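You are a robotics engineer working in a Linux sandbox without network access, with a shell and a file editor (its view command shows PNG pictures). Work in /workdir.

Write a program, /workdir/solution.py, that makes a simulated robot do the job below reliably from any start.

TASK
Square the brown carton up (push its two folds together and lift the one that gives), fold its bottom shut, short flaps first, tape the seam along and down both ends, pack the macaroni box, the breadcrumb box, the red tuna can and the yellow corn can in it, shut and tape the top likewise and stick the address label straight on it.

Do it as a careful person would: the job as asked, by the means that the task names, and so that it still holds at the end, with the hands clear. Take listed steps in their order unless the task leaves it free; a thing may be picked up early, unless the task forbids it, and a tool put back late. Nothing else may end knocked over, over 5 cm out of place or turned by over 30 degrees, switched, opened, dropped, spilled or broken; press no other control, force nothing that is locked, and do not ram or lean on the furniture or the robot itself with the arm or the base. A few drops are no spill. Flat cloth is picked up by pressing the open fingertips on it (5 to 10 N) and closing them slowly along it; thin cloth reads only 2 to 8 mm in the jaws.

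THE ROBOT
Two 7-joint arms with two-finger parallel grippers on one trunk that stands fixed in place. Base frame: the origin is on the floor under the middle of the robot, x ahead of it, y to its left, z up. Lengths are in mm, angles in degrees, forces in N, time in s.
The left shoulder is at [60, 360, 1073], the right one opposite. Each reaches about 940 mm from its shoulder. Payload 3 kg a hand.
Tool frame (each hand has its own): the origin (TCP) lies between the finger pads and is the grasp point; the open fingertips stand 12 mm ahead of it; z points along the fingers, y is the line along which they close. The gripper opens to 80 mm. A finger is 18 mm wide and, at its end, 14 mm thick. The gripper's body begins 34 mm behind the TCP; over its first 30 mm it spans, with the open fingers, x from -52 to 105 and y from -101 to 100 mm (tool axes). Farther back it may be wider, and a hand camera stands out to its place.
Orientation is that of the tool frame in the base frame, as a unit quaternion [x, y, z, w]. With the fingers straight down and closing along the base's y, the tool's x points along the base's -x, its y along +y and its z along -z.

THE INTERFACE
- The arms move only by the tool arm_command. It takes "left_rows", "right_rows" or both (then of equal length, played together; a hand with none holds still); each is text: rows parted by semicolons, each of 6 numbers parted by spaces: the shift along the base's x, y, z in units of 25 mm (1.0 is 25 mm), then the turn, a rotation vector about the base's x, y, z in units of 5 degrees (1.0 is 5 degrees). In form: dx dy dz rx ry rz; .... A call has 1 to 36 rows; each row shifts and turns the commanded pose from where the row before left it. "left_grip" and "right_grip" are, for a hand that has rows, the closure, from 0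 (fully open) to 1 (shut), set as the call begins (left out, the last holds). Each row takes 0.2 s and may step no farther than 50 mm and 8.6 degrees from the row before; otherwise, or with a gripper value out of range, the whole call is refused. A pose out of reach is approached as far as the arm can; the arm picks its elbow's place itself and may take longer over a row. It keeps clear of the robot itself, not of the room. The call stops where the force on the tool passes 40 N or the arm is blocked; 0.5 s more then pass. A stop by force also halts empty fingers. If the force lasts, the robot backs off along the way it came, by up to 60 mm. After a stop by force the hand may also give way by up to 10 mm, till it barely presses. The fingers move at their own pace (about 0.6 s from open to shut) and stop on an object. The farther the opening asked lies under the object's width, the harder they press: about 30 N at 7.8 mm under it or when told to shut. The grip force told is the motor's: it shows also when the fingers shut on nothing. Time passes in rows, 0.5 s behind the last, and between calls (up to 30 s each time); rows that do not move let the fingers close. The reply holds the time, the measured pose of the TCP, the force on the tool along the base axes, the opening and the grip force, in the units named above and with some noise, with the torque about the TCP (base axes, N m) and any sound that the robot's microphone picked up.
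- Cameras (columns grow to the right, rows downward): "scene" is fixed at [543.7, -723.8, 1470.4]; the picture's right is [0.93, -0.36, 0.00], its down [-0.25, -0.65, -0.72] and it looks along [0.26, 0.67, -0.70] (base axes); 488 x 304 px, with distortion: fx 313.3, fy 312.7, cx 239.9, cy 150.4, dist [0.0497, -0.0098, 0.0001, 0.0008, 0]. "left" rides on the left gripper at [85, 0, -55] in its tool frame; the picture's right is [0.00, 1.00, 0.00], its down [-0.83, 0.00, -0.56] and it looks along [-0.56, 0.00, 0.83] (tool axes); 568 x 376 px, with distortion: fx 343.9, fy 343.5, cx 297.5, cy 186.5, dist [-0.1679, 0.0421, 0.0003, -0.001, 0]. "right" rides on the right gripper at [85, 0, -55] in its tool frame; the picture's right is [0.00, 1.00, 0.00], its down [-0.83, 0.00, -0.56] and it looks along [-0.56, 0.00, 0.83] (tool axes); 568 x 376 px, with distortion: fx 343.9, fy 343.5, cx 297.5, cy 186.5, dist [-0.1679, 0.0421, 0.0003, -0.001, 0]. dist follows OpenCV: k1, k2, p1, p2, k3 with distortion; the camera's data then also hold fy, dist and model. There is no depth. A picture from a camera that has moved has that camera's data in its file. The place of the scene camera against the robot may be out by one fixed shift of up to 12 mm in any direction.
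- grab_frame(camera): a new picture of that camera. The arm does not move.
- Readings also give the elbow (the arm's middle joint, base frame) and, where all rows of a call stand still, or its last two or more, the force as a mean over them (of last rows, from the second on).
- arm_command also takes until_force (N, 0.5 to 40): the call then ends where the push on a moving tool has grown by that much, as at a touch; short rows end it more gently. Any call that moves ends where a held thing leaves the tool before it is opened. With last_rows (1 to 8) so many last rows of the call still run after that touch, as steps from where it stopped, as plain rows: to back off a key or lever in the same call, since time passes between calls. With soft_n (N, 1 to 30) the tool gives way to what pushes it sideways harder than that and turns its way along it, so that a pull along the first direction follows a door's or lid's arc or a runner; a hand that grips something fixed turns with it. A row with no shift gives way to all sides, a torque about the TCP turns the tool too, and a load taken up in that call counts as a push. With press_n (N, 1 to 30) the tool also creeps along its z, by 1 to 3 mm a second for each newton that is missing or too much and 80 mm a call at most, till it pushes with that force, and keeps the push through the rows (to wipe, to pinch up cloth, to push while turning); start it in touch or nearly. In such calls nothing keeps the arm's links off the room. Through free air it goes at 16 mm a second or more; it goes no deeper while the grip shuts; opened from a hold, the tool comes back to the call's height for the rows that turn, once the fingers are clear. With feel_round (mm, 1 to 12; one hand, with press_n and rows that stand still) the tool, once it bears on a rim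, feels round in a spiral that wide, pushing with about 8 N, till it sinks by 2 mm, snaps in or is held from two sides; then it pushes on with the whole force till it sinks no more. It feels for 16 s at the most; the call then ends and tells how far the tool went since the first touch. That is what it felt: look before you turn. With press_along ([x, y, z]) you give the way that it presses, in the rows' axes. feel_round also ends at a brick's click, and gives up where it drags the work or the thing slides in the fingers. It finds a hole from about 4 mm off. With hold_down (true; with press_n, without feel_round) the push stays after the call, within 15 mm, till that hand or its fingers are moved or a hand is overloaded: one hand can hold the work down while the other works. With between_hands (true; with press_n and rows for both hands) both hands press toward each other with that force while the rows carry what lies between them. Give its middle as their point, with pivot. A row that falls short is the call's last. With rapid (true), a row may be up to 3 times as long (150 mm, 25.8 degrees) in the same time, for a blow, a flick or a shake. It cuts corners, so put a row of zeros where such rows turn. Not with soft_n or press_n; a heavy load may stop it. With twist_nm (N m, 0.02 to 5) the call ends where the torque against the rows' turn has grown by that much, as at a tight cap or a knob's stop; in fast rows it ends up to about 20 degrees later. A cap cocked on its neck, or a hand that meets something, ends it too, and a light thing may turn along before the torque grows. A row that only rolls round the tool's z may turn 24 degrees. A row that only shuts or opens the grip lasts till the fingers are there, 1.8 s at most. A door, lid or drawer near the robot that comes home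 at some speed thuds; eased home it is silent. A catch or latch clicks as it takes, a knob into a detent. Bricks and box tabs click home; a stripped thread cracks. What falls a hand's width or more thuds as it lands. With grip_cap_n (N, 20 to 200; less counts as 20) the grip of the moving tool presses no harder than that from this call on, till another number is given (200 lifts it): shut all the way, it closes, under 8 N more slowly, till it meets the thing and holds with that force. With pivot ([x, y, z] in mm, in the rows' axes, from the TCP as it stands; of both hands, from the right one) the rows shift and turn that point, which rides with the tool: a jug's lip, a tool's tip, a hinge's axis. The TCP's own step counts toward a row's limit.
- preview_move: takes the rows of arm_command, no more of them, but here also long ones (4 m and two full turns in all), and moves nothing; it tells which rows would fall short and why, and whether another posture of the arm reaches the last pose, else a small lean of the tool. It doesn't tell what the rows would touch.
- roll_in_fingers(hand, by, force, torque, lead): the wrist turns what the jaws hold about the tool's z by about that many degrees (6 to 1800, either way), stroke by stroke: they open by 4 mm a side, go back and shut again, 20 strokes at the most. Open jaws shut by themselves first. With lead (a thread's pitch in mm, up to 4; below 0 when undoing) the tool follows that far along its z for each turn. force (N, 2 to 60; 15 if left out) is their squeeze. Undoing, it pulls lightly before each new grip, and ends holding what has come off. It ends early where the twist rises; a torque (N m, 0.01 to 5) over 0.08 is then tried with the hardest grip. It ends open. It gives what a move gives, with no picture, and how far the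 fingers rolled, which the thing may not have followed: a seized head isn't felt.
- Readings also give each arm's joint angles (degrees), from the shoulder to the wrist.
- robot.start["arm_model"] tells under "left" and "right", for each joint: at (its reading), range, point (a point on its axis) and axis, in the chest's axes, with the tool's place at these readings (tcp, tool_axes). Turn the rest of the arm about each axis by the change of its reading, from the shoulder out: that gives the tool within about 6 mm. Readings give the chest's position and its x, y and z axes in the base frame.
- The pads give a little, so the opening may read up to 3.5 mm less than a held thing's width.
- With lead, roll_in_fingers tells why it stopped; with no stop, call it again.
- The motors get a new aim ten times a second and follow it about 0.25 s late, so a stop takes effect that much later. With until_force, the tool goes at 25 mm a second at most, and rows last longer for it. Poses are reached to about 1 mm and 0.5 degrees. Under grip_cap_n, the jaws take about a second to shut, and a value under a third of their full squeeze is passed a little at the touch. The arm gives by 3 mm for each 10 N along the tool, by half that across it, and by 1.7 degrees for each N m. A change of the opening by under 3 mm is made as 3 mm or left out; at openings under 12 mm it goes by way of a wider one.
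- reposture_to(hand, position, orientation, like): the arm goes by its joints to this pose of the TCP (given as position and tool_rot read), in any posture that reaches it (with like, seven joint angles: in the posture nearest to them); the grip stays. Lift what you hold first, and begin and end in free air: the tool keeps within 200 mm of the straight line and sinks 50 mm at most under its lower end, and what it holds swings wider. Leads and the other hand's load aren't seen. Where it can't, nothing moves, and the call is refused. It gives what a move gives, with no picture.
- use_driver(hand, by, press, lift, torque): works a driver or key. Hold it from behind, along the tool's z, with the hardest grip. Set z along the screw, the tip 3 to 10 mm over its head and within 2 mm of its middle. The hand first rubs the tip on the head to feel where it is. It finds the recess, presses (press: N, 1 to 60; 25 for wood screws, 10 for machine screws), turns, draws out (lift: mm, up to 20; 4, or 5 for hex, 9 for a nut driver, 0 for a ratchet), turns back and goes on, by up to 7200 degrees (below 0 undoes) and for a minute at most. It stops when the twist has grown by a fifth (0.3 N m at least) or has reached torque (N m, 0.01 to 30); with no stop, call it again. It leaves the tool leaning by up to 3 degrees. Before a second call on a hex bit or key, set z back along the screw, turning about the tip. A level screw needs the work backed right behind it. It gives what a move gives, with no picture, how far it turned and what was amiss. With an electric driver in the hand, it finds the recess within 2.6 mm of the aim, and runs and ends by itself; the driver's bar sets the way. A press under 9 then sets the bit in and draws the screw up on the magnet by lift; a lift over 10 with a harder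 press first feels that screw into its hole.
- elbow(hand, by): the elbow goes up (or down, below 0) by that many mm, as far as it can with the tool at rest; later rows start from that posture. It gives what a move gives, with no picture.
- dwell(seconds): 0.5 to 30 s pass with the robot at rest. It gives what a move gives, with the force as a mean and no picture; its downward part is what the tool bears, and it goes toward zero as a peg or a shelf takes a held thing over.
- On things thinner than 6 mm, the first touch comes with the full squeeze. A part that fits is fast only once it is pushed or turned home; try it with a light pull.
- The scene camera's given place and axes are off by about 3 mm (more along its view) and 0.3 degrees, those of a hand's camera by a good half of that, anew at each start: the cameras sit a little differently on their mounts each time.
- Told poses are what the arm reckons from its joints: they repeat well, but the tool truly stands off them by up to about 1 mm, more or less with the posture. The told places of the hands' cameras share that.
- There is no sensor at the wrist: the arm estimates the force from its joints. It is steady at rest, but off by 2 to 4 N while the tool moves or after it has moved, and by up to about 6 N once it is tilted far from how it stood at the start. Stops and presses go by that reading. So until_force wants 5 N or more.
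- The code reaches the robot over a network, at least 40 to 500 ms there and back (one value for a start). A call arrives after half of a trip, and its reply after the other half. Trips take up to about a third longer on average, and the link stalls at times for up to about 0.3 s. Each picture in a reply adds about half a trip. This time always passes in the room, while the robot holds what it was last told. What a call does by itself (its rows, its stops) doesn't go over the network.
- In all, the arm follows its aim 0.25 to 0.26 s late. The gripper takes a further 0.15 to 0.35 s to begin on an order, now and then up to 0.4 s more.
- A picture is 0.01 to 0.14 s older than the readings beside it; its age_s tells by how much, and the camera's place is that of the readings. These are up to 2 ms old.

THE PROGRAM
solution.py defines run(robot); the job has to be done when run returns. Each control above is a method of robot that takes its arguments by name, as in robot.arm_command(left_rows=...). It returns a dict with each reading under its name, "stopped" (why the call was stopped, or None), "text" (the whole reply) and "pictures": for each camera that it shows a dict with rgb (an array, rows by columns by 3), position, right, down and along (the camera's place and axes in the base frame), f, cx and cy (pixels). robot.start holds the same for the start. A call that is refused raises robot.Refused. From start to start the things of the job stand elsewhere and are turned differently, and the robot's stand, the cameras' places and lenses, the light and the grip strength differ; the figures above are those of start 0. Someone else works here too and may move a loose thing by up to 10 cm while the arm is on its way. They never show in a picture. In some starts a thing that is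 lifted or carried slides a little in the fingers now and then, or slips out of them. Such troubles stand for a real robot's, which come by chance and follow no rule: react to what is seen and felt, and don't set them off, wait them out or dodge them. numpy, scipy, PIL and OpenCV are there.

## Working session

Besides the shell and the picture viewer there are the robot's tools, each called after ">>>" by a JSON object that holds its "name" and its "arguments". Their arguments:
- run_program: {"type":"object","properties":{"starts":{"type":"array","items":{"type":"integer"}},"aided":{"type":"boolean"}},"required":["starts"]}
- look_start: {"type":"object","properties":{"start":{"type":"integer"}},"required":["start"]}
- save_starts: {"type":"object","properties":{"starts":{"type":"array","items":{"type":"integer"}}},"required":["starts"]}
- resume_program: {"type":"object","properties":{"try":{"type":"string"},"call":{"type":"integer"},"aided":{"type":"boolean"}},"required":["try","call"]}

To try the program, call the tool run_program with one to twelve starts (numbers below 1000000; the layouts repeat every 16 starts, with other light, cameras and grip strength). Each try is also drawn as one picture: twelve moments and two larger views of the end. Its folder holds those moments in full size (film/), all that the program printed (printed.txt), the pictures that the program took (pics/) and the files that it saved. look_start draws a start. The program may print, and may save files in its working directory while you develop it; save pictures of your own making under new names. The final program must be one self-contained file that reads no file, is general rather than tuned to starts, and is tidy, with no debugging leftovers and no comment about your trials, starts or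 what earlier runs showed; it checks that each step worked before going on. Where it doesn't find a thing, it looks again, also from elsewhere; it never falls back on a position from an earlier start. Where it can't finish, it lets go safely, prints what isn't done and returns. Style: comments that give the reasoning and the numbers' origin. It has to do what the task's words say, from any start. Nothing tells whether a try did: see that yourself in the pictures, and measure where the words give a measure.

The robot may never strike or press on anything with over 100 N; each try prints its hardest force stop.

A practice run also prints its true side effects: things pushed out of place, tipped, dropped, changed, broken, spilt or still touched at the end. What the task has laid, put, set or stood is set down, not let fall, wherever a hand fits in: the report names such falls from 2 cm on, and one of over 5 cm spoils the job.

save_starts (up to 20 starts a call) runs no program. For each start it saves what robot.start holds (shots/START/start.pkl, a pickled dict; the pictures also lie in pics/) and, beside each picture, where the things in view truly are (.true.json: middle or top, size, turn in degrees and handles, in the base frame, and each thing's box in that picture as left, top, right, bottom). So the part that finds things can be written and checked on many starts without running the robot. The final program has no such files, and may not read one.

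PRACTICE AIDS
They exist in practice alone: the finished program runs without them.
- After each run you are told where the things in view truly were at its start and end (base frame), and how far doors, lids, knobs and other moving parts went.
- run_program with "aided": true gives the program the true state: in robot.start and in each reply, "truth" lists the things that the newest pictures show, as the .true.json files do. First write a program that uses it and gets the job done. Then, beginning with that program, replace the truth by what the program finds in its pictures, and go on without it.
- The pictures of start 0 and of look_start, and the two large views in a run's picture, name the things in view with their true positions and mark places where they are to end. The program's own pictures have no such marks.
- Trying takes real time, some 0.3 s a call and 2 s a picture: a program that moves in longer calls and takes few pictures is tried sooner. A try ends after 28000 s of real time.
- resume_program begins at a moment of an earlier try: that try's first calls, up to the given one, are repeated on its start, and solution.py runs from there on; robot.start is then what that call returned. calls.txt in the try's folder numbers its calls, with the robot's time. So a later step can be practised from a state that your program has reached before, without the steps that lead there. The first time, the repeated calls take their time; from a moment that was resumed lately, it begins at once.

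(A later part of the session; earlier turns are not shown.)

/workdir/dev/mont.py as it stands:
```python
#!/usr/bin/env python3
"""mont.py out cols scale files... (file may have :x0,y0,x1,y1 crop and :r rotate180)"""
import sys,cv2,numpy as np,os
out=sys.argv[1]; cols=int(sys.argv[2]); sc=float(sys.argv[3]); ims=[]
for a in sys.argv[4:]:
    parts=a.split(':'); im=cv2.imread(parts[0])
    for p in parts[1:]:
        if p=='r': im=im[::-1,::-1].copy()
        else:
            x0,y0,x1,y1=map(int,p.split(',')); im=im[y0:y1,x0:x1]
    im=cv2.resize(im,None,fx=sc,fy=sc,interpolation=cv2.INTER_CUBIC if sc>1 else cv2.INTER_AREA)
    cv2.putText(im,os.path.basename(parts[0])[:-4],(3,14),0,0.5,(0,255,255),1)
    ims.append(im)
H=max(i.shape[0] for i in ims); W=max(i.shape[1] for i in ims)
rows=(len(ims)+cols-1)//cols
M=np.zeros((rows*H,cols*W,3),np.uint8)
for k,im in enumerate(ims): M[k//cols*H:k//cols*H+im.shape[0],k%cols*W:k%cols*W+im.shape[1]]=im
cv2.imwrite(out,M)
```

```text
truly, parts that move: brown carton back bottom flap turns from 90 (shut) to 0 (open) degrees: 0 at the start, -63.3 to 90.3 on the way, 90 at the end; brown carton front bottom flap turns from 90 (shut) to 0 (open) degrees: 0 at the start, -63.9 to 90.3 on the way, 90 at the end; brown carton right bottom flap turns from 90 (shut) to 0 (open) degrees: -0 at the start, -2 to 127.8 on the way, 89.7 at the end; brown carton left bottom flap turns from 90 (shut) to 0 (open) degrees: 0 at the start, 0 to 127 on the way, 89.7 at the end; brown carton back wall turns from 90 (shut) to 0 (open) degrees: 178 at the start, 45 to 178 on the way, 92.5 at the end; brown carton right wall turns from 90 (shut) to 0 (open) degrees: 2 at the start, 2 to 135 on the way, 87.5 at the end; brown carton left wall turns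 from 90 (shut) to 0 (open) degrees: 2 at the start, 2 to 135 on the way, 87.5 at the end; brown carton back top flap turns from 90 (shut) to 0 (open) degrees: 0 at the start, -83.2 to 90.3 on the way, 90 at the end
The right hand has lost what it held.
The right hand has lost what it held.
The right hand has lost what it held.
The carton is packed, taped and labelled.

start 307: the program ran to its end; ended at 915 s after 356 calls; force stops 0; side effects: none; picture: runs/094_start307/film.png
truly, at the start (base frame, mm): brown carton middle [723.0, -25.0, 752.0], turned -90.0 degrees; macaroni box middle [893.0, 37.0, 770.0], turned 79.0 degrees; brown carton inside top [678.0, -25.0, 828.0], turned -90.0 degrees; breadcrumb box middle [928.0, -194.0, 767.0], turned -89.0 degrees; red tuna can middle [689.0, 276.0, 769.0], turned 143.0 degrees; yellow corn can middle [588.0, 251.0, 771.0], turned 16.0 degrees; address label middle [848.0, 245.0, 825.0], turned -90.0 degrees; brown carton back bottom flap middle [634.0, -175.0, 761.0], turned to 0.0 degrees (shut 90.0, open 0.0); brown carton back wall middle [723.0, -175.0, 761.0], turned to 178.0 degrees (shut 90.0, open 0.0); brown carton back top flap middle [812.0, -175.0, 761.0], turned to 0.0 degrees (shut 90.0, open 0.0); brown carton front bottom flap middle [634.0, -25.0, 752.0], turned to 0.0 degrees (shut 90.0, open 0.0); red tape gun middle [747.0, -396.0, 779.0], turned 10.0 degrees; brown carton left bottom flap middle [638.0, 10.0, 758.0], turned to 0.0 degrees (shut 90.0, open 0.0); brown carton left wall middle [723.0, 10.0, 758.0], turned to 2.0 degrees (shut 90.0, open 0.0); brown carton front top flap middle [812.0, -25.0, 752.0], turned to 0.0 degrees (shut 90.0, open 0.0);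 brown carton left top flap middle [808.0, 10.0, 758.0], turned to 0.0 degrees (shut 90.0, open 0.0)
truly, at the end (base frame, mm): brown carton middle [673.0, -97.0, 802.0], turned 177.0 degrees; address label middle [673.0, 14.0, 855.0], turned -92.0 degrees; brown carton right top flap middle [600.0, -15.0, 849.0], turned to 89.8 degrees (shut 90.0, open 0.0); brown carton back top flap middle [673.0, 18.0, 853.0], turned to 90.1 degrees (shut 90.0, open 0.0); brown carton front top flap middle [675.0, -59.0, 853.0], turned to 90.1 degrees (shut 90.0, open 0.0); brown carton right wall middle [562.0, -14.0, 802.0], turned to 87.5 degrees (shut 90.0, open 0.0); brown carton back wall middle [675.0, 56.0, 802.0], turned to 92.5 degrees (shut 90.0, open 0.0); brown carton left top flap middle [747.0, -26.0, 849.0], turned to 89.8 degrees (shut 90.0, open 0.0); brown carton left wall middle [785.0, -26.0, 802.0], turned to 87.5 degrees (shut 90.0, open 0.0)
truly, parts that move: brown carton back bottom flap turns from 90 (shut) to 0 (open) degrees: 0 at the start, -63.6 to 90.3 on the way, 90 at the end; brown carton back wall turns from 90 (shut) to 0 (open) degrees: 178 at the start, 45 to 178 on the way, 92.5 at the end; brown carton back top flap turns from 90 (shut) to 0 (open) degrees: 0 at the start, -83.3 to 90.3 on the way, 90.1 at the end; brown carton front bottom flap turns from 90 (shut) to 0 (open) degrees: 0 at the start, -62.5 to 90.3 on the way, 90 at the end; brown carton left bottom flap turns from 90 (shut) to 0 (open) degrees: 0 at the start, 0 to 128.1 on the way, 89.7 at the end; brown carton left wall turns from 90 (shut) to 0 (open) degrees: 2 at the start, 2 to 135 on the way, 87.5 at the end; brown carton front top flap turns from 90 (shut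) to 0 (open) degrees: 0 at the start, -82 to 90.3 on the way, 90.1 at the end; brown carton left top flap turns from 90 (shut) to 0 (open) degrees: 0 at the start, 0 to 112.9 on the way, 89.8 at the end
The carton is packed, taped and labelled.

start 308: the program ran to its end; ended at 405 s after 172 calls; force stops 0; side effects: none; picture: runs/094_start308/film.png
truly, at the start (base frame, mm): brown carton middle [723.0, -325.0, 752.0], turned -90.0 degrees; macaroni box middle [924.0, -263.0, 770.0], turned -142.0 degrees; brown carton inside top [678.0, -325.0, 828.0], turned -90.0 degrees; breadcrumb box middle [924.0, -450.0, 767.0], turned 175.0 degrees; red tuna can middle [765.0, -9.0, 769.0], turned 10.0 degrees; yellow corn can middle [605.0, -130.0, 771.0], turned -32.0 degrees; address label middle [848.0, -55.0, 825.0], turned -90.0 degrees; brown carton back bottom flap middle [634.0, -475.0, 761.0], turned to 0.0 degrees (shut 90.0, open 0.0); brown carton front bottom flap middle [634.0, -325.0, 752.0], turned to 0.0 degrees (shut 90.0, open 0.0); brown carton left bottom flap middle [638.0, -290.0, 758.0], turned to 0.0 degrees (shut 90.0, open 0.0); brown carton back wall middle [723.0, -475.0, 761.0], turned to 178.0 degrees (shut 90.0, open 0.0); brown carton left wall middle [723.0, -290.0, 758.0], turned to 2.0 degrees (shut 90.0, open 0.0); label feeder middle [874.0, -55.0, 787.0], turned -90.0 degrees; brown carton back top flap middle [812.0, -475.0, 761.0], turned to 0.0 degrees (shut 90.0, open 0.0); brown carton front top flap middle [812.0, -325.0, 752.0], turned to 0.0 degrees (shut 90.0, open 0.0); brown carton left top flap middle [808.0, -290.0, 758.0], turned to 0.0 degrees (shut 90.0, open 0.0)
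truly, at the end (base frame, mm): brown carton middle [661.0, -256.0, 876.0], turned 0.0 degrees; macaroni box middle [829.0, -340.0, 804.0], turned -89.0 degrees; brown carton inside top [660.0, -179.0, 921.0], turned 0.0 degrees; breadcrumb box middle [828.0, -343.0, 767.0], turned 90.0 degrees; red tuna can middle [674.0, 10.0, 769.0], turned 99.0 degrees; yellow corn can middle [584.0, 9.0, 771.0], turned -31.0 degrees; address label middle [848.0, -55.0, 825.0], turned -90.0 degrees; brown carton back bottom flap middle [666.0, -133.0, 950.0], turned to 53.1 degrees (shut 90.0, open 0.0); brown carton back wall middle [666.0, -102.0, 876.0], turned to 92.4 degrees (shut 90.0, open 0.0); brown carton front bottom flap middle [661.0, -225.0, 950.0], turned to 53.1 degrees (shut 90.0, open 0.0); brown carton left bottom flap middle [590.0, -181.0, 924.0], turned to 88.7 degrees (shut 90.0, open 0.0); brown carton left wall middle [552.0, -180.0, 876.0], turned to 87.6 degrees (shut 90.0, open 0.0); brown carton back top flap middle [666.0, -103.0, 788.0], turned to 1.6 degrees (shut 90.0, open 0.0); brown carton right bottom flap middle [737.0, -177.0, 924.0], turned to 88.7 degrees (shut 90.0, open 0.0); brown carton front top flap middle [661.0, -255.0, 788.0], turned to 0.4 degrees (shut 90.0, open 0.0); red tape gun middle [747.0, -696.0, 779.0], turned 10.0 degrees
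truly, parts that move: brown carton back bottom flap turns from 90 (shut) to 0 (open) degrees: 0 at the start, -62 to 90.3 on the way, 53.1 at the end; brown carton front bottom flap turns from 90 (shut) to 0 (open) degrees: 0 at the start, -63.1 to 90.3 on the way, 53.1 at the end; brown carton left bottom flap turns from 90 (shut) to 0 (open) degrees: 0 at the start, 0 to 125.6 on the way, 88.7 at the end; brown carton back wall turns from 90 (shut) to 0 (open) degrees: 178 at the start, 45 to 178 on the way, 92.4 at the end; brown carton left wall turns from 90 (shut) to 0 (open) degrees: 2 at the start, 2 to 135 on the way, 87.6 at the end; brown carton back top flap turns from 90 (shut) to 0 (open) degrees: 0 at the start, -1.9 to 2.6 on the way, 1.6 at the end; brown carton front top flap turns from 90 (shut) to 0 (open) degrees: 0 at the start, -0.6 to 1.2 on the way, 0.4 at the end; brown carton left top flap turns from 90 (shut) to 0 (open) degrees: 0 at the start, 0 to 4.9 on the way, 1 at the end
Could not tape the bottom: what the hand went for would not stay in its place.
Not done: tape the bottom; stand it upright; open its top wide; pack the macaroni box; pack the breadcrumb box; pack the tuna can; pack the corn can; shut the top; tape the top; stick the label on.

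start 309: the program ran to its end; ended at 1031 s after 366 calls; force stops 0; side effects: none; picture: runs/094_start309/film.png
truly, at the start (base frame, mm): macaroni box middle [919.0, -110.0, 770.0], turned 51.0 degrees; brown carton inside top [678.0, -225.0, 828.0], turned -90.0 degrees; breadcrumb box middle [939.0, -292.0, 767.0], turned -68.0 degrees; red tuna can middle [752.0, 11.0, 769.0], turned -93.0 degrees; yellow corn can middle [634.0, 60.0, 771.0], turned 133.0 degrees; address label middle [848.0, 45.0, 825.0], turned -90.0 degrees; brown carton back bottom flap middle [634.0, -375.0, 761.0], turned to 0.0 degrees (shut 90.0, open 0.0); brown carton right bottom flap middle [638.0, -410.0, 754.0], turned to -0.0 degrees (shut 90.0, open 0.0); brown carton front bottom flap middle [634.0, -225.0, 752.0], turned to 0.0 degrees (shut 90.0, open 0.0); brown carton back wall middle [723.0, -375.0, 761.0], turned to 178.0 degrees (shut 90.0, open 0.0); brown carton left bottom flap middle [638.0, -190.0, 758.0], turned to 0.0 degrees (shut 90.0, open 0.0); brown carton right wall middle [723.0, -411.0, 754.0], turned to 2.0 degrees (shut 90.0, open 0.0); brown carton left wall middle [723.0, -190.0, 758.0], turned to 2.0 degrees (shut 90.0, open 0.0); brown carton back top flap middle [812.0, -375.0, 761.0], turned to 0.0 degrees (shut 90.0, open 0.0); brown carton right top flap middle [808.0, -410.0, 754.0], turned to -0.0 degrees (shut 90.0, open 0.0); brown carton front top flap middle [812.0, -225.0, 752.0], turned to 0.0 degrees (shut 90.0, open 0.0)
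truly, at the end (base frame, mm): brown carton middle [678.0, -253.0, 802.0], turned 178.0 degrees; address label middle [677.0, -140.0, 855.0], turned -92.0 degrees; brown carton right top flap middle [603.0, -172.0, 849.0], turned to 89.9 degrees (shut 90.0, open 0.0); brown carton back top flap middle [675.0, -137.0, 853.0], turned to 90.2 degrees (shut 90.0, open 0.0); brown carton front top flap middle [679.0, -215.0, 853.0], turned to 90.2 degrees (shut 90.0, open 0.0); brown carton right wall middle [565.0, -173.0, 802.0], turned to 87.5 degrees (shut 90.0, open 0.0); brown carton back wall middle [676.0, -99.0, 802.0], turned to 92.5 degrees (shut 90.0, open 0.0); brown carton left top flap middle [751.0, -180.0, 849.0], turned to 89.9 degrees (shut 90.0, open 0.0); brown carton left wall middle [789.0, -179.0, 802.0], turned to 87.5 degrees (shut 90.0, open 0.0)
truly, parts that move: brown carton back bottom flap turns from 90 (shut) to 0 (open) degrees: 0 at the start, -62.1 to 90.3 on the way, 90 at the end; brown carton right bottom flap turns from 90 (shut) to 0 (open) degrees: -0 at the start, -1.8 to 128.2 on the way, 89.7 at the end; brown carton front bottom flap turns from 90 (shut) to 0 (open) degrees: 0 at the start, -64.1 to 90.3 on the way, 90 at the end; brown carton back wall turns from 90 (shut) to 0 (open) degrees: 178 at the start, 45 to 178 on the way, 92.5 at the end; brown carton left bottom flap turns from 90 (shut) to 0 (open) degrees: 0 at the start, 0 to 124.2 on the way, 89.7 at the end; brown carton right wall turns from 90 (shut) to 0 (open) degrees: 2 at the start, 2 to 135 on the way, 87.5 at the end; brown carton left wall turns from 90 (shut) to 0 (open) degrees: 2 at the start, 2 to 135 on the way, 87.5 at the end; brown carton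 back top flap turns from 90 (shut) to 0 (open) degrees: 0 at the start, -81.9 to 90.3 on the way, 90.2 at the end
The right hand has lost what it held.
The carton is packed, taped and labelled.

start 310: the program ran to its end; ended at 847 s after 348 calls; force stops 0; side effects: none; picture: runs/094_start310/film.png
truly, at the start (base frame, mm): brown carton middle [661.0, -131.0, 752.0], turned -73.0 degrees; macaroni box middle [926.0, -165.0, 770.0], turned 75.0 degrees; brown carton inside top [618.0, -144.0, 828.0], turned -73.0 degrees; breadcrumb box middle [920.0, -310.0, 767.0], turned 9.0 degrees; red tuna can middle [783.0, 64.0, 769.0], turned -161.0 degrees; yellow corn can middle [700.0, 169.0, 771.0], turned -120.0 degrees; address label middle [888.0, 78.0, 825.0], turned -92.0 degrees; brown carton back bottom flap middle [619.0, -300.0, 761.0], turned to 0.0 degrees (shut 90.0, open 0.0); brown carton back wall middle [704.0, -275.0, 761.0], turned to 178.0 degrees (shut 90.0, open 0.0); brown carton front bottom flap middle [576.0, -156.0, 752.0], turned to 0.0 degrees (shut 90.0, open 0.0); brown carton left bottom flap middle [570.0, -122.0, 758.0], turned to 0.0 degrees (shut 90.0, open 0.0); red tape gun middle [755.0, -495.0, 779.0], turned 13.0 degrees; brown carton back top flap middle [789.0, -249.0, 761.0], turned to 0.0 degrees (shut 90.0, open 0.0); brown carton left wall middle [651.0, -97.0, 758.0], turned to 2.0 degrees (shut 90.0, open 0.0); brown carton front top flap middle [746.0, -106.0, 752.0], turned to 0.0 degrees (shut 90.0, open 0.0); brown carton left top flap middle [732.0, -73.0, 758.0], turned to 0.0 degrees (shut 90.0, open 0.0)
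truly, at the end (base frame, mm): brown carton middle [675.0, -206.0, 802.0], turned 179.0 degrees; address label middle [670.0, -94.0, 855.0], turned -91.0 degrees; brown carton right top flap middle [599.0, -127.0, 849.0], turned to 89.9 degrees (shut 90.0, open 0.0); brown carton back top flap middle [670.0, -91.0, 853.0], turned to 90.2 degrees (shut 90.0, open 0.0); brown carton front top flap middle [676.0, -168.0, 853.0], turned to 90.2 degrees (shut 90.0, open 0.0); brown carton right wall middle [561.0, -128.0, 802.0], turned to 87.5 degrees (shut 90.0, open 0.0); brown carton back wall middle [671.0, -53.0, 802.0], turned to 92.5 degrees (shut 90.0, open 0.0); brown carton left top flap middle [747.0, -132.0, 849.0], turned to 89.9 degrees (shut 90.0, open 0.0); brown carton left wall middle [785.0, -131.0, 802.0], turned to 87.5 degrees (shut 90.0, open 0.0)
truly, parts that move: brown carton back bottom flap turns from 90 (shut) to 0 (open) degrees: 0 at the start, -62.2 to 90.3 on the way, 90 at the end; brown carton back wall turns from 90 (shut) to 0 (open) degrees: 178 at the start, 45 to 178 on the way, 92.5 at the end; brown carton front bottom flap turns from 90 (shut) to 0 (open) degrees: 0 at the start, -63 to 90.3 on the way, 90 at the end; brown carton left bottom flap turns from 90 (shut) to 0 (open) degrees: 0 at the start, 0 to 125.7 on the way, 89.7 at the end; brown carton back top flap turns from 90 (shut) to 0 (open) degrees: 0 at the start, -82.1 to 90.3 on the way, 90.2 at the end; brown carton left wall turns from 90 (shut) to 0 (open) degrees: 2 at the start, 2 to 135 on the way, 87.5 at the end; brown carton front top flap turns from 90 (shut) to 0 (open) degrees: 0 at the start, -82.1 to 90.3 on the way, 90.2 at the end; brown carton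 left top flap turns from 90 (shut) to 0 (open) degrees: 0 at the start, 0 to 113.3 on the way, 89.9 at the end
The carton is packed, taped and labelled.

start 311: the program ran to its end; ended at 932 s after 374 calls; force stops 0; side effects: none; picture: runs/094_start311/film.png
truly, at the start (base frame, mm): brown carton middle [735.0, -298.0, 752.0], turned -92.0 degrees; macaroni box middle [924.0, -172.0, 770.0], turned -70.0 degrees; brown carton inside top [690.0, -297.0, 828.0], turned -92.0 degrees; breadcrumb box middle [925.0, -388.0, 767.0], turned 1.0 degrees; red tuna can middle [634.0, -107.0, 769.0], turned 131.0 degrees; yellow corn can middle [668.0, 37.0, 771.0], turned -89.0 degrees; address label middle [839.0, -7.0, 825.0], turned -85.0 degrees; brown carton front bottom flap middle [646.0, -295.0, 752.0], turned to 0.0 degrees (shut 90.0, open 0.0); brown carton back bottom flap middle [641.0, -445.0, 761.0], turned to 0.0 degrees (shut 90.0, open 0.0); brown carton left bottom flap middle [651.0, -260.0, 758.0], turned to 0.0 degrees (shut 90.0, open 0.0); brown carton right bottom flap middle [644.0, -480.0, 754.0], turned to -0.0 degrees (shut 90.0, open 0.0); label feeder middle [865.0, -5.0, 787.0], turned -85.0 degrees; brown carton left wall middle [736.0, -263.0, 758.0], turned to 2.0 degrees (shut 90.0, open 0.0); brown carton back wall middle [730.0, -448.0, 761.0], turned to 178.0 degrees (shut 90.0, open 0.0)
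truly, at the end (base frame, mm): brown carton middle [679.0, -254.0, 802.0], turned 179.0 degrees; address label middle [675.0, -144.0, 855.0], turned -91.0 degrees; brown carton right top flap middle [604.0, -174.0, 849.0], turned to 89.9 degrees (shut 90.0, open 0.0); brown carton back top flap middle [675.0, -138.0, 853.0], turned to 90.2 degrees (shut 90.0, open 0.0); brown carton front top flap middle [680.0, -216.0, 853.0], turned to 90.2 degrees (shut 90.0, open 0.0); brown carton right wall middle [565.0, -175.0, 802.0], turned to 87.5 degrees (shut 90.0, open 0.0); brown carton back wall middle [675.0, -100.0, 802.0], turned to 92.5 degrees (shut 90.0, open 0.0); brown carton left top flap middle [751.0, -180.0, 849.0], turned to 89.9 degrees (shut 90.0, open 0.0); brown carton left wall middle [789.0, -179.0, 802.0], turned to 87.5 degrees (shut 90.0, open 0.0)
truly, parts that move: brown carton front bottom flap turns from 90 (shut) to 0 (open) degrees: 0 at the start, -64.5 to 90.3 on the way, 90 at the end; brown carton back bottom flap turns from 90 (shut) to 0 (open) degrees: 0 at the start, -63.2 to 90.3 on the way, 90 at the end; brown carton left bottom flap turns from 90 (shut) to 0 (open) degrees: 0 at the start, 0 to 128.4 on the way, 89.7 at the end; brown carton right bottom flap turns from 90 (shut) to 0 (open) degrees: -0 at the start, -1.1 to 126.7 on the way, 89.7 at the end; brown carton left wall turns from 90 (shut) to 0 (open) degrees: 2 at the start, 2 to 135 on the way, 87.5 at the end; brown carton back wall turns from 90 (shut) to 0 (open) degrees: 178 at the start, 45 to 178 on the way, 92.5 at the end; brown carton back top flap turns from 90 (shut) to 0 (open) degrees: 0 at the start, -82.2 to 90.3 on the way, 90.2 at the end; brown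 carton left top flap turns from 90 (shut) to 0 (open) degrees: 0 at the start, 0 to 114.1 on the way, 89.9 at the end
The right hand has lost what it held.
The carton is packed, taped and labelled.
```

```bash
cd /workdir; sed -n '/def close_in/,/def look_at_carton/p' src/j_job.py; sed -n '/def take_gun/,/def swivel/p' src/j_job.py | head -60; tail -25 runs/094_start308/calls.txt | cut -c1-200; ls runs/094_start308/pics/*.png | tail -12
```

```text
    def close_in(self, hand, see, known, hover):
        """Take the hand to hover(place) and look from there, since someone may have moved the thing while
        the hand was on its way. Gives the thing's place."""
        for _ in range(4):
            self.hands.travel({hand: hover(known)}, self.safe_height(), gaps={hand: 80})
            try:
                seen = see([self.look(hand)], known)
                if np.linalg.norm(seen.origin - known.origin) < 12:
                    return seen
                known = seen
            except NotSeen:
                known = self.from_above(see, known, which=[hand])
        raise Trouble('what the hand went for would not stay in its place')

    def take_stock(self, views):
        """Find all that lies on the table beside the flat carton."""
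        if not self.work:
            self.near_edge, self.left_edge = see_table(views)
        self.set_flat(see_flat(views, self.flat))
        for name in SIZES:
            hidden = name == BREADCRUMBS and self.things[MACARONI].origin[2] > TABLE + 10
            if not hidden:
                self.things[name] = see_goods(views, name, self.things.get(name))
        self.gun, self.label = see_gun(views, self.gun), see_label(views, self.label)
        self.things['gun'] = Block(self.gun.moved(93, -15, -29), (310, 60, 58))
        self.things['tape roll'] = Block(self.gun.moved(*ROLL - 29 * Z), (110, 110, 58), cylinder=True)
        self.things['feeder'] = Block(self.label.moved(72, 0, -75), (145, 120, 76))

    def set_flat(self, flat):
        self.flat = flat
        self.things['flat'] = Block(flat, (2 * FLAP + WALL, LENGTH + WIDTH, 12))

    def look_at_carton(self, which=(L, R), along=45):
    def take_gun(self):
        hands = self.hands
        self.gun = self.close_in(R, see_gun, self.gun or self.find_gun(), lambda gun: on_handle(gun, 100, 0))
        self.gun_home = self.gun_home or self.gun
        hands.move(R, on_handle(self.gun, 40), gap=60)
        if hands.take_hold(R, on_handle(self.gun), 22, back=on_handle(self.gun_home)):
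            hands.move(R, on_handle(self.gun, 35), step=12)
            return True
        hands.move(R, hands.aim[R], on_handle(self.gun, 150), gap=60)
        return False

    def fits_on_gun(self, pose):
        height = self.carton.origin[2] - TABLE
        carton = Block(self.carton.moved(0, 0, -height), (LENGTH + 8, WIDTH + 8, height))
        return self.fits(R, pose, 60, ['gun', 'tape roll'], also=[carton])

    def find_gun(self):
        """Where the gun lies after a fall, once it lies flat, right side up and within reach."""
        for _ in range(6):
            gun = self.from_above(see_fallen_gun, self.near_edge, which=[R])
            level = Frame((*gun.origin[:2], GUN_AXIS), gun.yaw)
            if abs(gun.roll) < 12 and gun.origin[2] < GUN_AXIS + 10 and self.fits_on_gun(on_handle(level)):
                return level
            with suppress(Stopped):
                self.topple_gun(gun) if 45 < abs(gun.roll) < 135 else self.swivel_gun(gun)
            with suppress(Stopped):
                self.hands.grip(R, 80)
                self.hands.move(R, backed(self.hands.aim[R], 60))
        raise Trouble('could not lay the tape gun right')

    def topple_gun(self, gun):
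        """Tip a gun that stands on its edge past its balance, with the roll loosely between the fingers; a push
        would only slide it. It goes toward the carton if there is room, since the table soon ends on the other side."""
        foot = Frame((*(gun.origin + gun.axes @ ROLL)[:2], TABLE), wrapped(gun.yaw, 180))
        side = 1 if foot.origin[1] < self.carton.origin[1] - WIDTH / 2 - 220 else -1

        def tipped(angle, up=85):
            return foot.tip((-15, side * up * sind(angle), up * cosd(angle)), 180, -25, side * angle)

        self.hands.travel({R: tipped(0, 125)}, self.safe_height(), gaps={R: 80})
        if not self.hands.meets(R, tipped(0)):
            self.hands.move(R, tipped(0), *map(tipped, range(0, 46, 5)), gap=62)

    def slide_gun(self, gun):
        """Slide a gun whose handle can't be got at back to its place, by the top of the roll."""
        hands, top = self.hands, Frame(gun.origin + gun.axes @ ROLL + 26 * Z)
        touches = (top.tip((0, 0, 0), *way) for way in ((-90, 0), (-90, -25), (-90, -25, 20), (-45, 30), (0, 45)))
        touch = next(filter(self.fits_on_gun, touches), None)
        if touch is None:
            raise Trouble('the tape gun lies out of reach')
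        hands.travel({R: shifted(touch, 25 * Z)}, self.safe_height(), gaps={R: 0})
        if hands.meets(R, shifted(touch, -25 * Z), force=8):
            hands.shift(R, -5 * Z)
            hands.shift(R, (self.gun_home.point(*ROLL) - top.origin) * (1, 1, 0), step=3)

    def swivel_gun(self, gun):
147 337.5 s arm_command
148 338.3 s arm_command
149 340.1 s reposture_to
150 340.2 s grab_frame
151 348.4 s arm_command
152 349.7 s arm_command
153 349.8 s grab_frame
154 356.0 s arm_command
155 356.1 s grab_frame
156 362.4 s arm_command
157 362.5 s grab_frame
158 368.7 s arm_command
159 368.8 s grab_frame
160 375.1 s arm_command
161 375.2 s grab_frame
162 381.6 s arm_command
163 381.7 s grab_frame
164 387.9 s arm_command
165 388.0 s grab_frame
166 394.3 s arm_command
167 394.4 s grab_frame
168 396.6 s arm_command
169 397.4 s arm_command
170 399.2 s arm_command
171 405.3 s arm_command
runs/094_start308/pics/155_right.png
runs/094_start308/pics/163_left.png
runs/094_start308/pics/164_right.png
runs/094_start308/pics/183_right.png
runs/094_start308/pics/186_right.png
runs/094_start308/pics/188_right.png
runs/094_start308/pics/191_right.png
runs/094_start308/pics/193_right.png
runs/094_start308/pics/195_right.png
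runs/094_start308/pics/198_right.png
runs/094_start308/pics/200_right.png
runs/094_start308/pics/202_right.png
```

View /workdir/runs/094_start308/film.png

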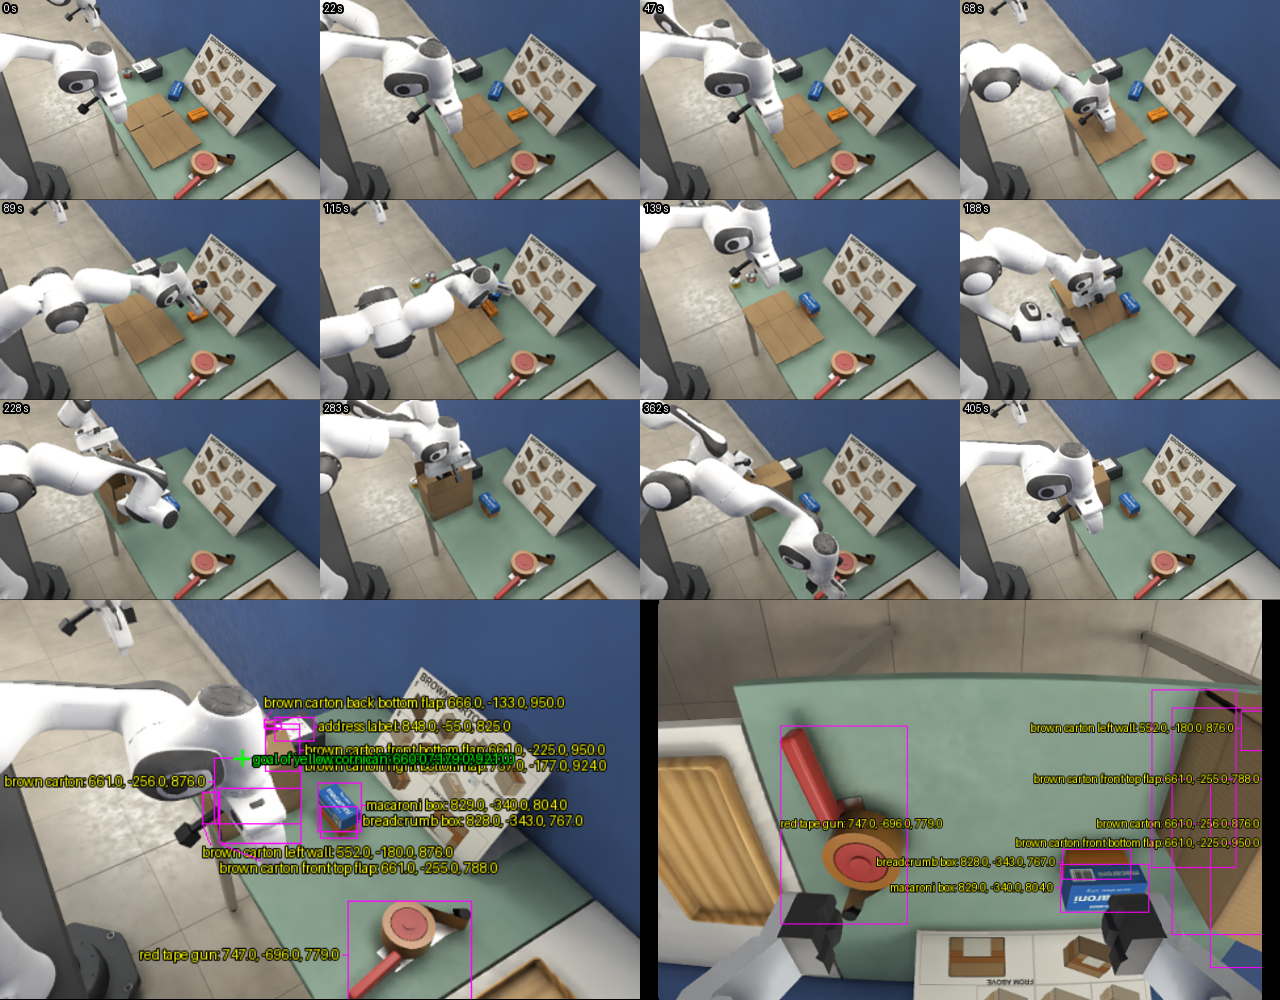

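```bash
cd /workdir; P=runs/094_start308/pics; python3 dev/mont.py /tmp/m.png 2 1.0 $P/186_right.png $P/188_right.png $P/191_right.png $P/193_right.png; sed -n '/^def see_gun/,/^def see_fallen_gun/p' src/d_find.py; grep -n "^def \|^class \|    def " src/c_sight.py src/d_find.py
```

```text
def see_gun(views, guess=None):
    """The tape gun by its red handle and hub: the handle's middle, x toward the roll. The handle alone
    would fit either way round, so a gun that has been seen before is only looked for about that way."""
    def shape(hub):
        return [box(*HANDLE), disc(ROLL, hub, (27.5, 28.5))]

    yaws = guess.yaw + np.array([0, -30, 30]) if guess else range(0, 360, 30)
    guesses = chain([guess] if guess else [], patches(views, 'red', GUN_AXIS + 10, GUN_AXIS, yaws))
    return best_fit('the tape gun', views, shape, ['red'], guesses, [(36.5, 1)], least=0.7).frame


def see_fallen_gun(views, near_edge):
src/c_sight.py:1:class View:
src/c_sight.py:4:    def __init__(self, picture, tint, hands):
src/c_sight.py:36:    def tones(picture):
src/c_sight.py:42:    def tint(picture):
src/c_sight.py:49:    def ideal(self, points):
src/c_sight.py:54:    def project(self, points):
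src/c_sight.py:62:    def rays(self, pixels):
src/c_sight.py:66:    def on_level(self, pixel, z):
src/c_sight.py:71:    def sample(image, pixels):
src/c_sight.py:75:    def finger(self, pose, side, gap):
src/c_sight.py:78:        def patch(ys, zs):
src/c_sight.py:88:    def spots(self, colour, z):
src/c_sight.py:94:    def silhouette(self, parts):
src/c_sight.py:119:    def edges(self, colours, pixels, normals, reach):
src/c_sight.py:140:def box(x, y, z):
src/c_sight.py:144:def disc(middle, radius, z):
src/c_sight.py:148:class Fit:
src/c_sight.py:154:    def __init__(self, views, shape, colours, guess, extras=(), reaches=(24, 12, 6, 4)):
src/c_sight.py:171:    def place(self, values):
src/c_sight.py:174:    def parts(self, values):
src/c_sight.py:178:    def match(self, reach):
src/c_sight.py:192:    def misses(self, values, matches):
src/c_sight.py:198:class Eyes:
src/c_sight.py:201:    def __init__(self):
src/c_sight.py:204:    def view(self, picture, camera, hands):
src/d_find.py:1:class NotSeen(Trouble):
src/d_find.py:5:def best_fit(what, views, shape, colours, guesses, extras=(), least=0.55):
src/d_find.py:19:def patches(views, colour, z, level, yaws, behind=0):
src/d_find.py:28:def around(guess):
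src/d_find.py:34:def see_table(views):
src/d_find.py:39:    def green(view):
src/d_find.py:51:def see_flat(views, guess=None):
src/d_find.py:61:def see_goods(views, name, guess=None):
src/d_find.py:78:def see_gun(views, guess=None):
src/d_find.py:81:    def shape(hub):
src/d_find.py:89:def see_fallen_gun(views, near_edge):
src/d_find.py:96:    def posed(parts):
src/d_find.py:115:def see_label(views, guess=None):
src/d_find.py:125:def see_tube(views, guess):
src/d_find.py:127:    def shape(shear):
src/d_find.py:138:def see_carton(views, guess, long_flaps, short_flaps):
src/d_find.py:141:    def flap(angle, half_width, hinge, outward, down):
src/d_find.py:146:    def shape(left, right, far, near, shear):
src/d_find.py:162:def shows_tape(views, carton):
src/d_find.py:168:    def contrast(view, x, z, normal):
src/d_find.py:179:def area_inside(view, carton, colour, height):
```

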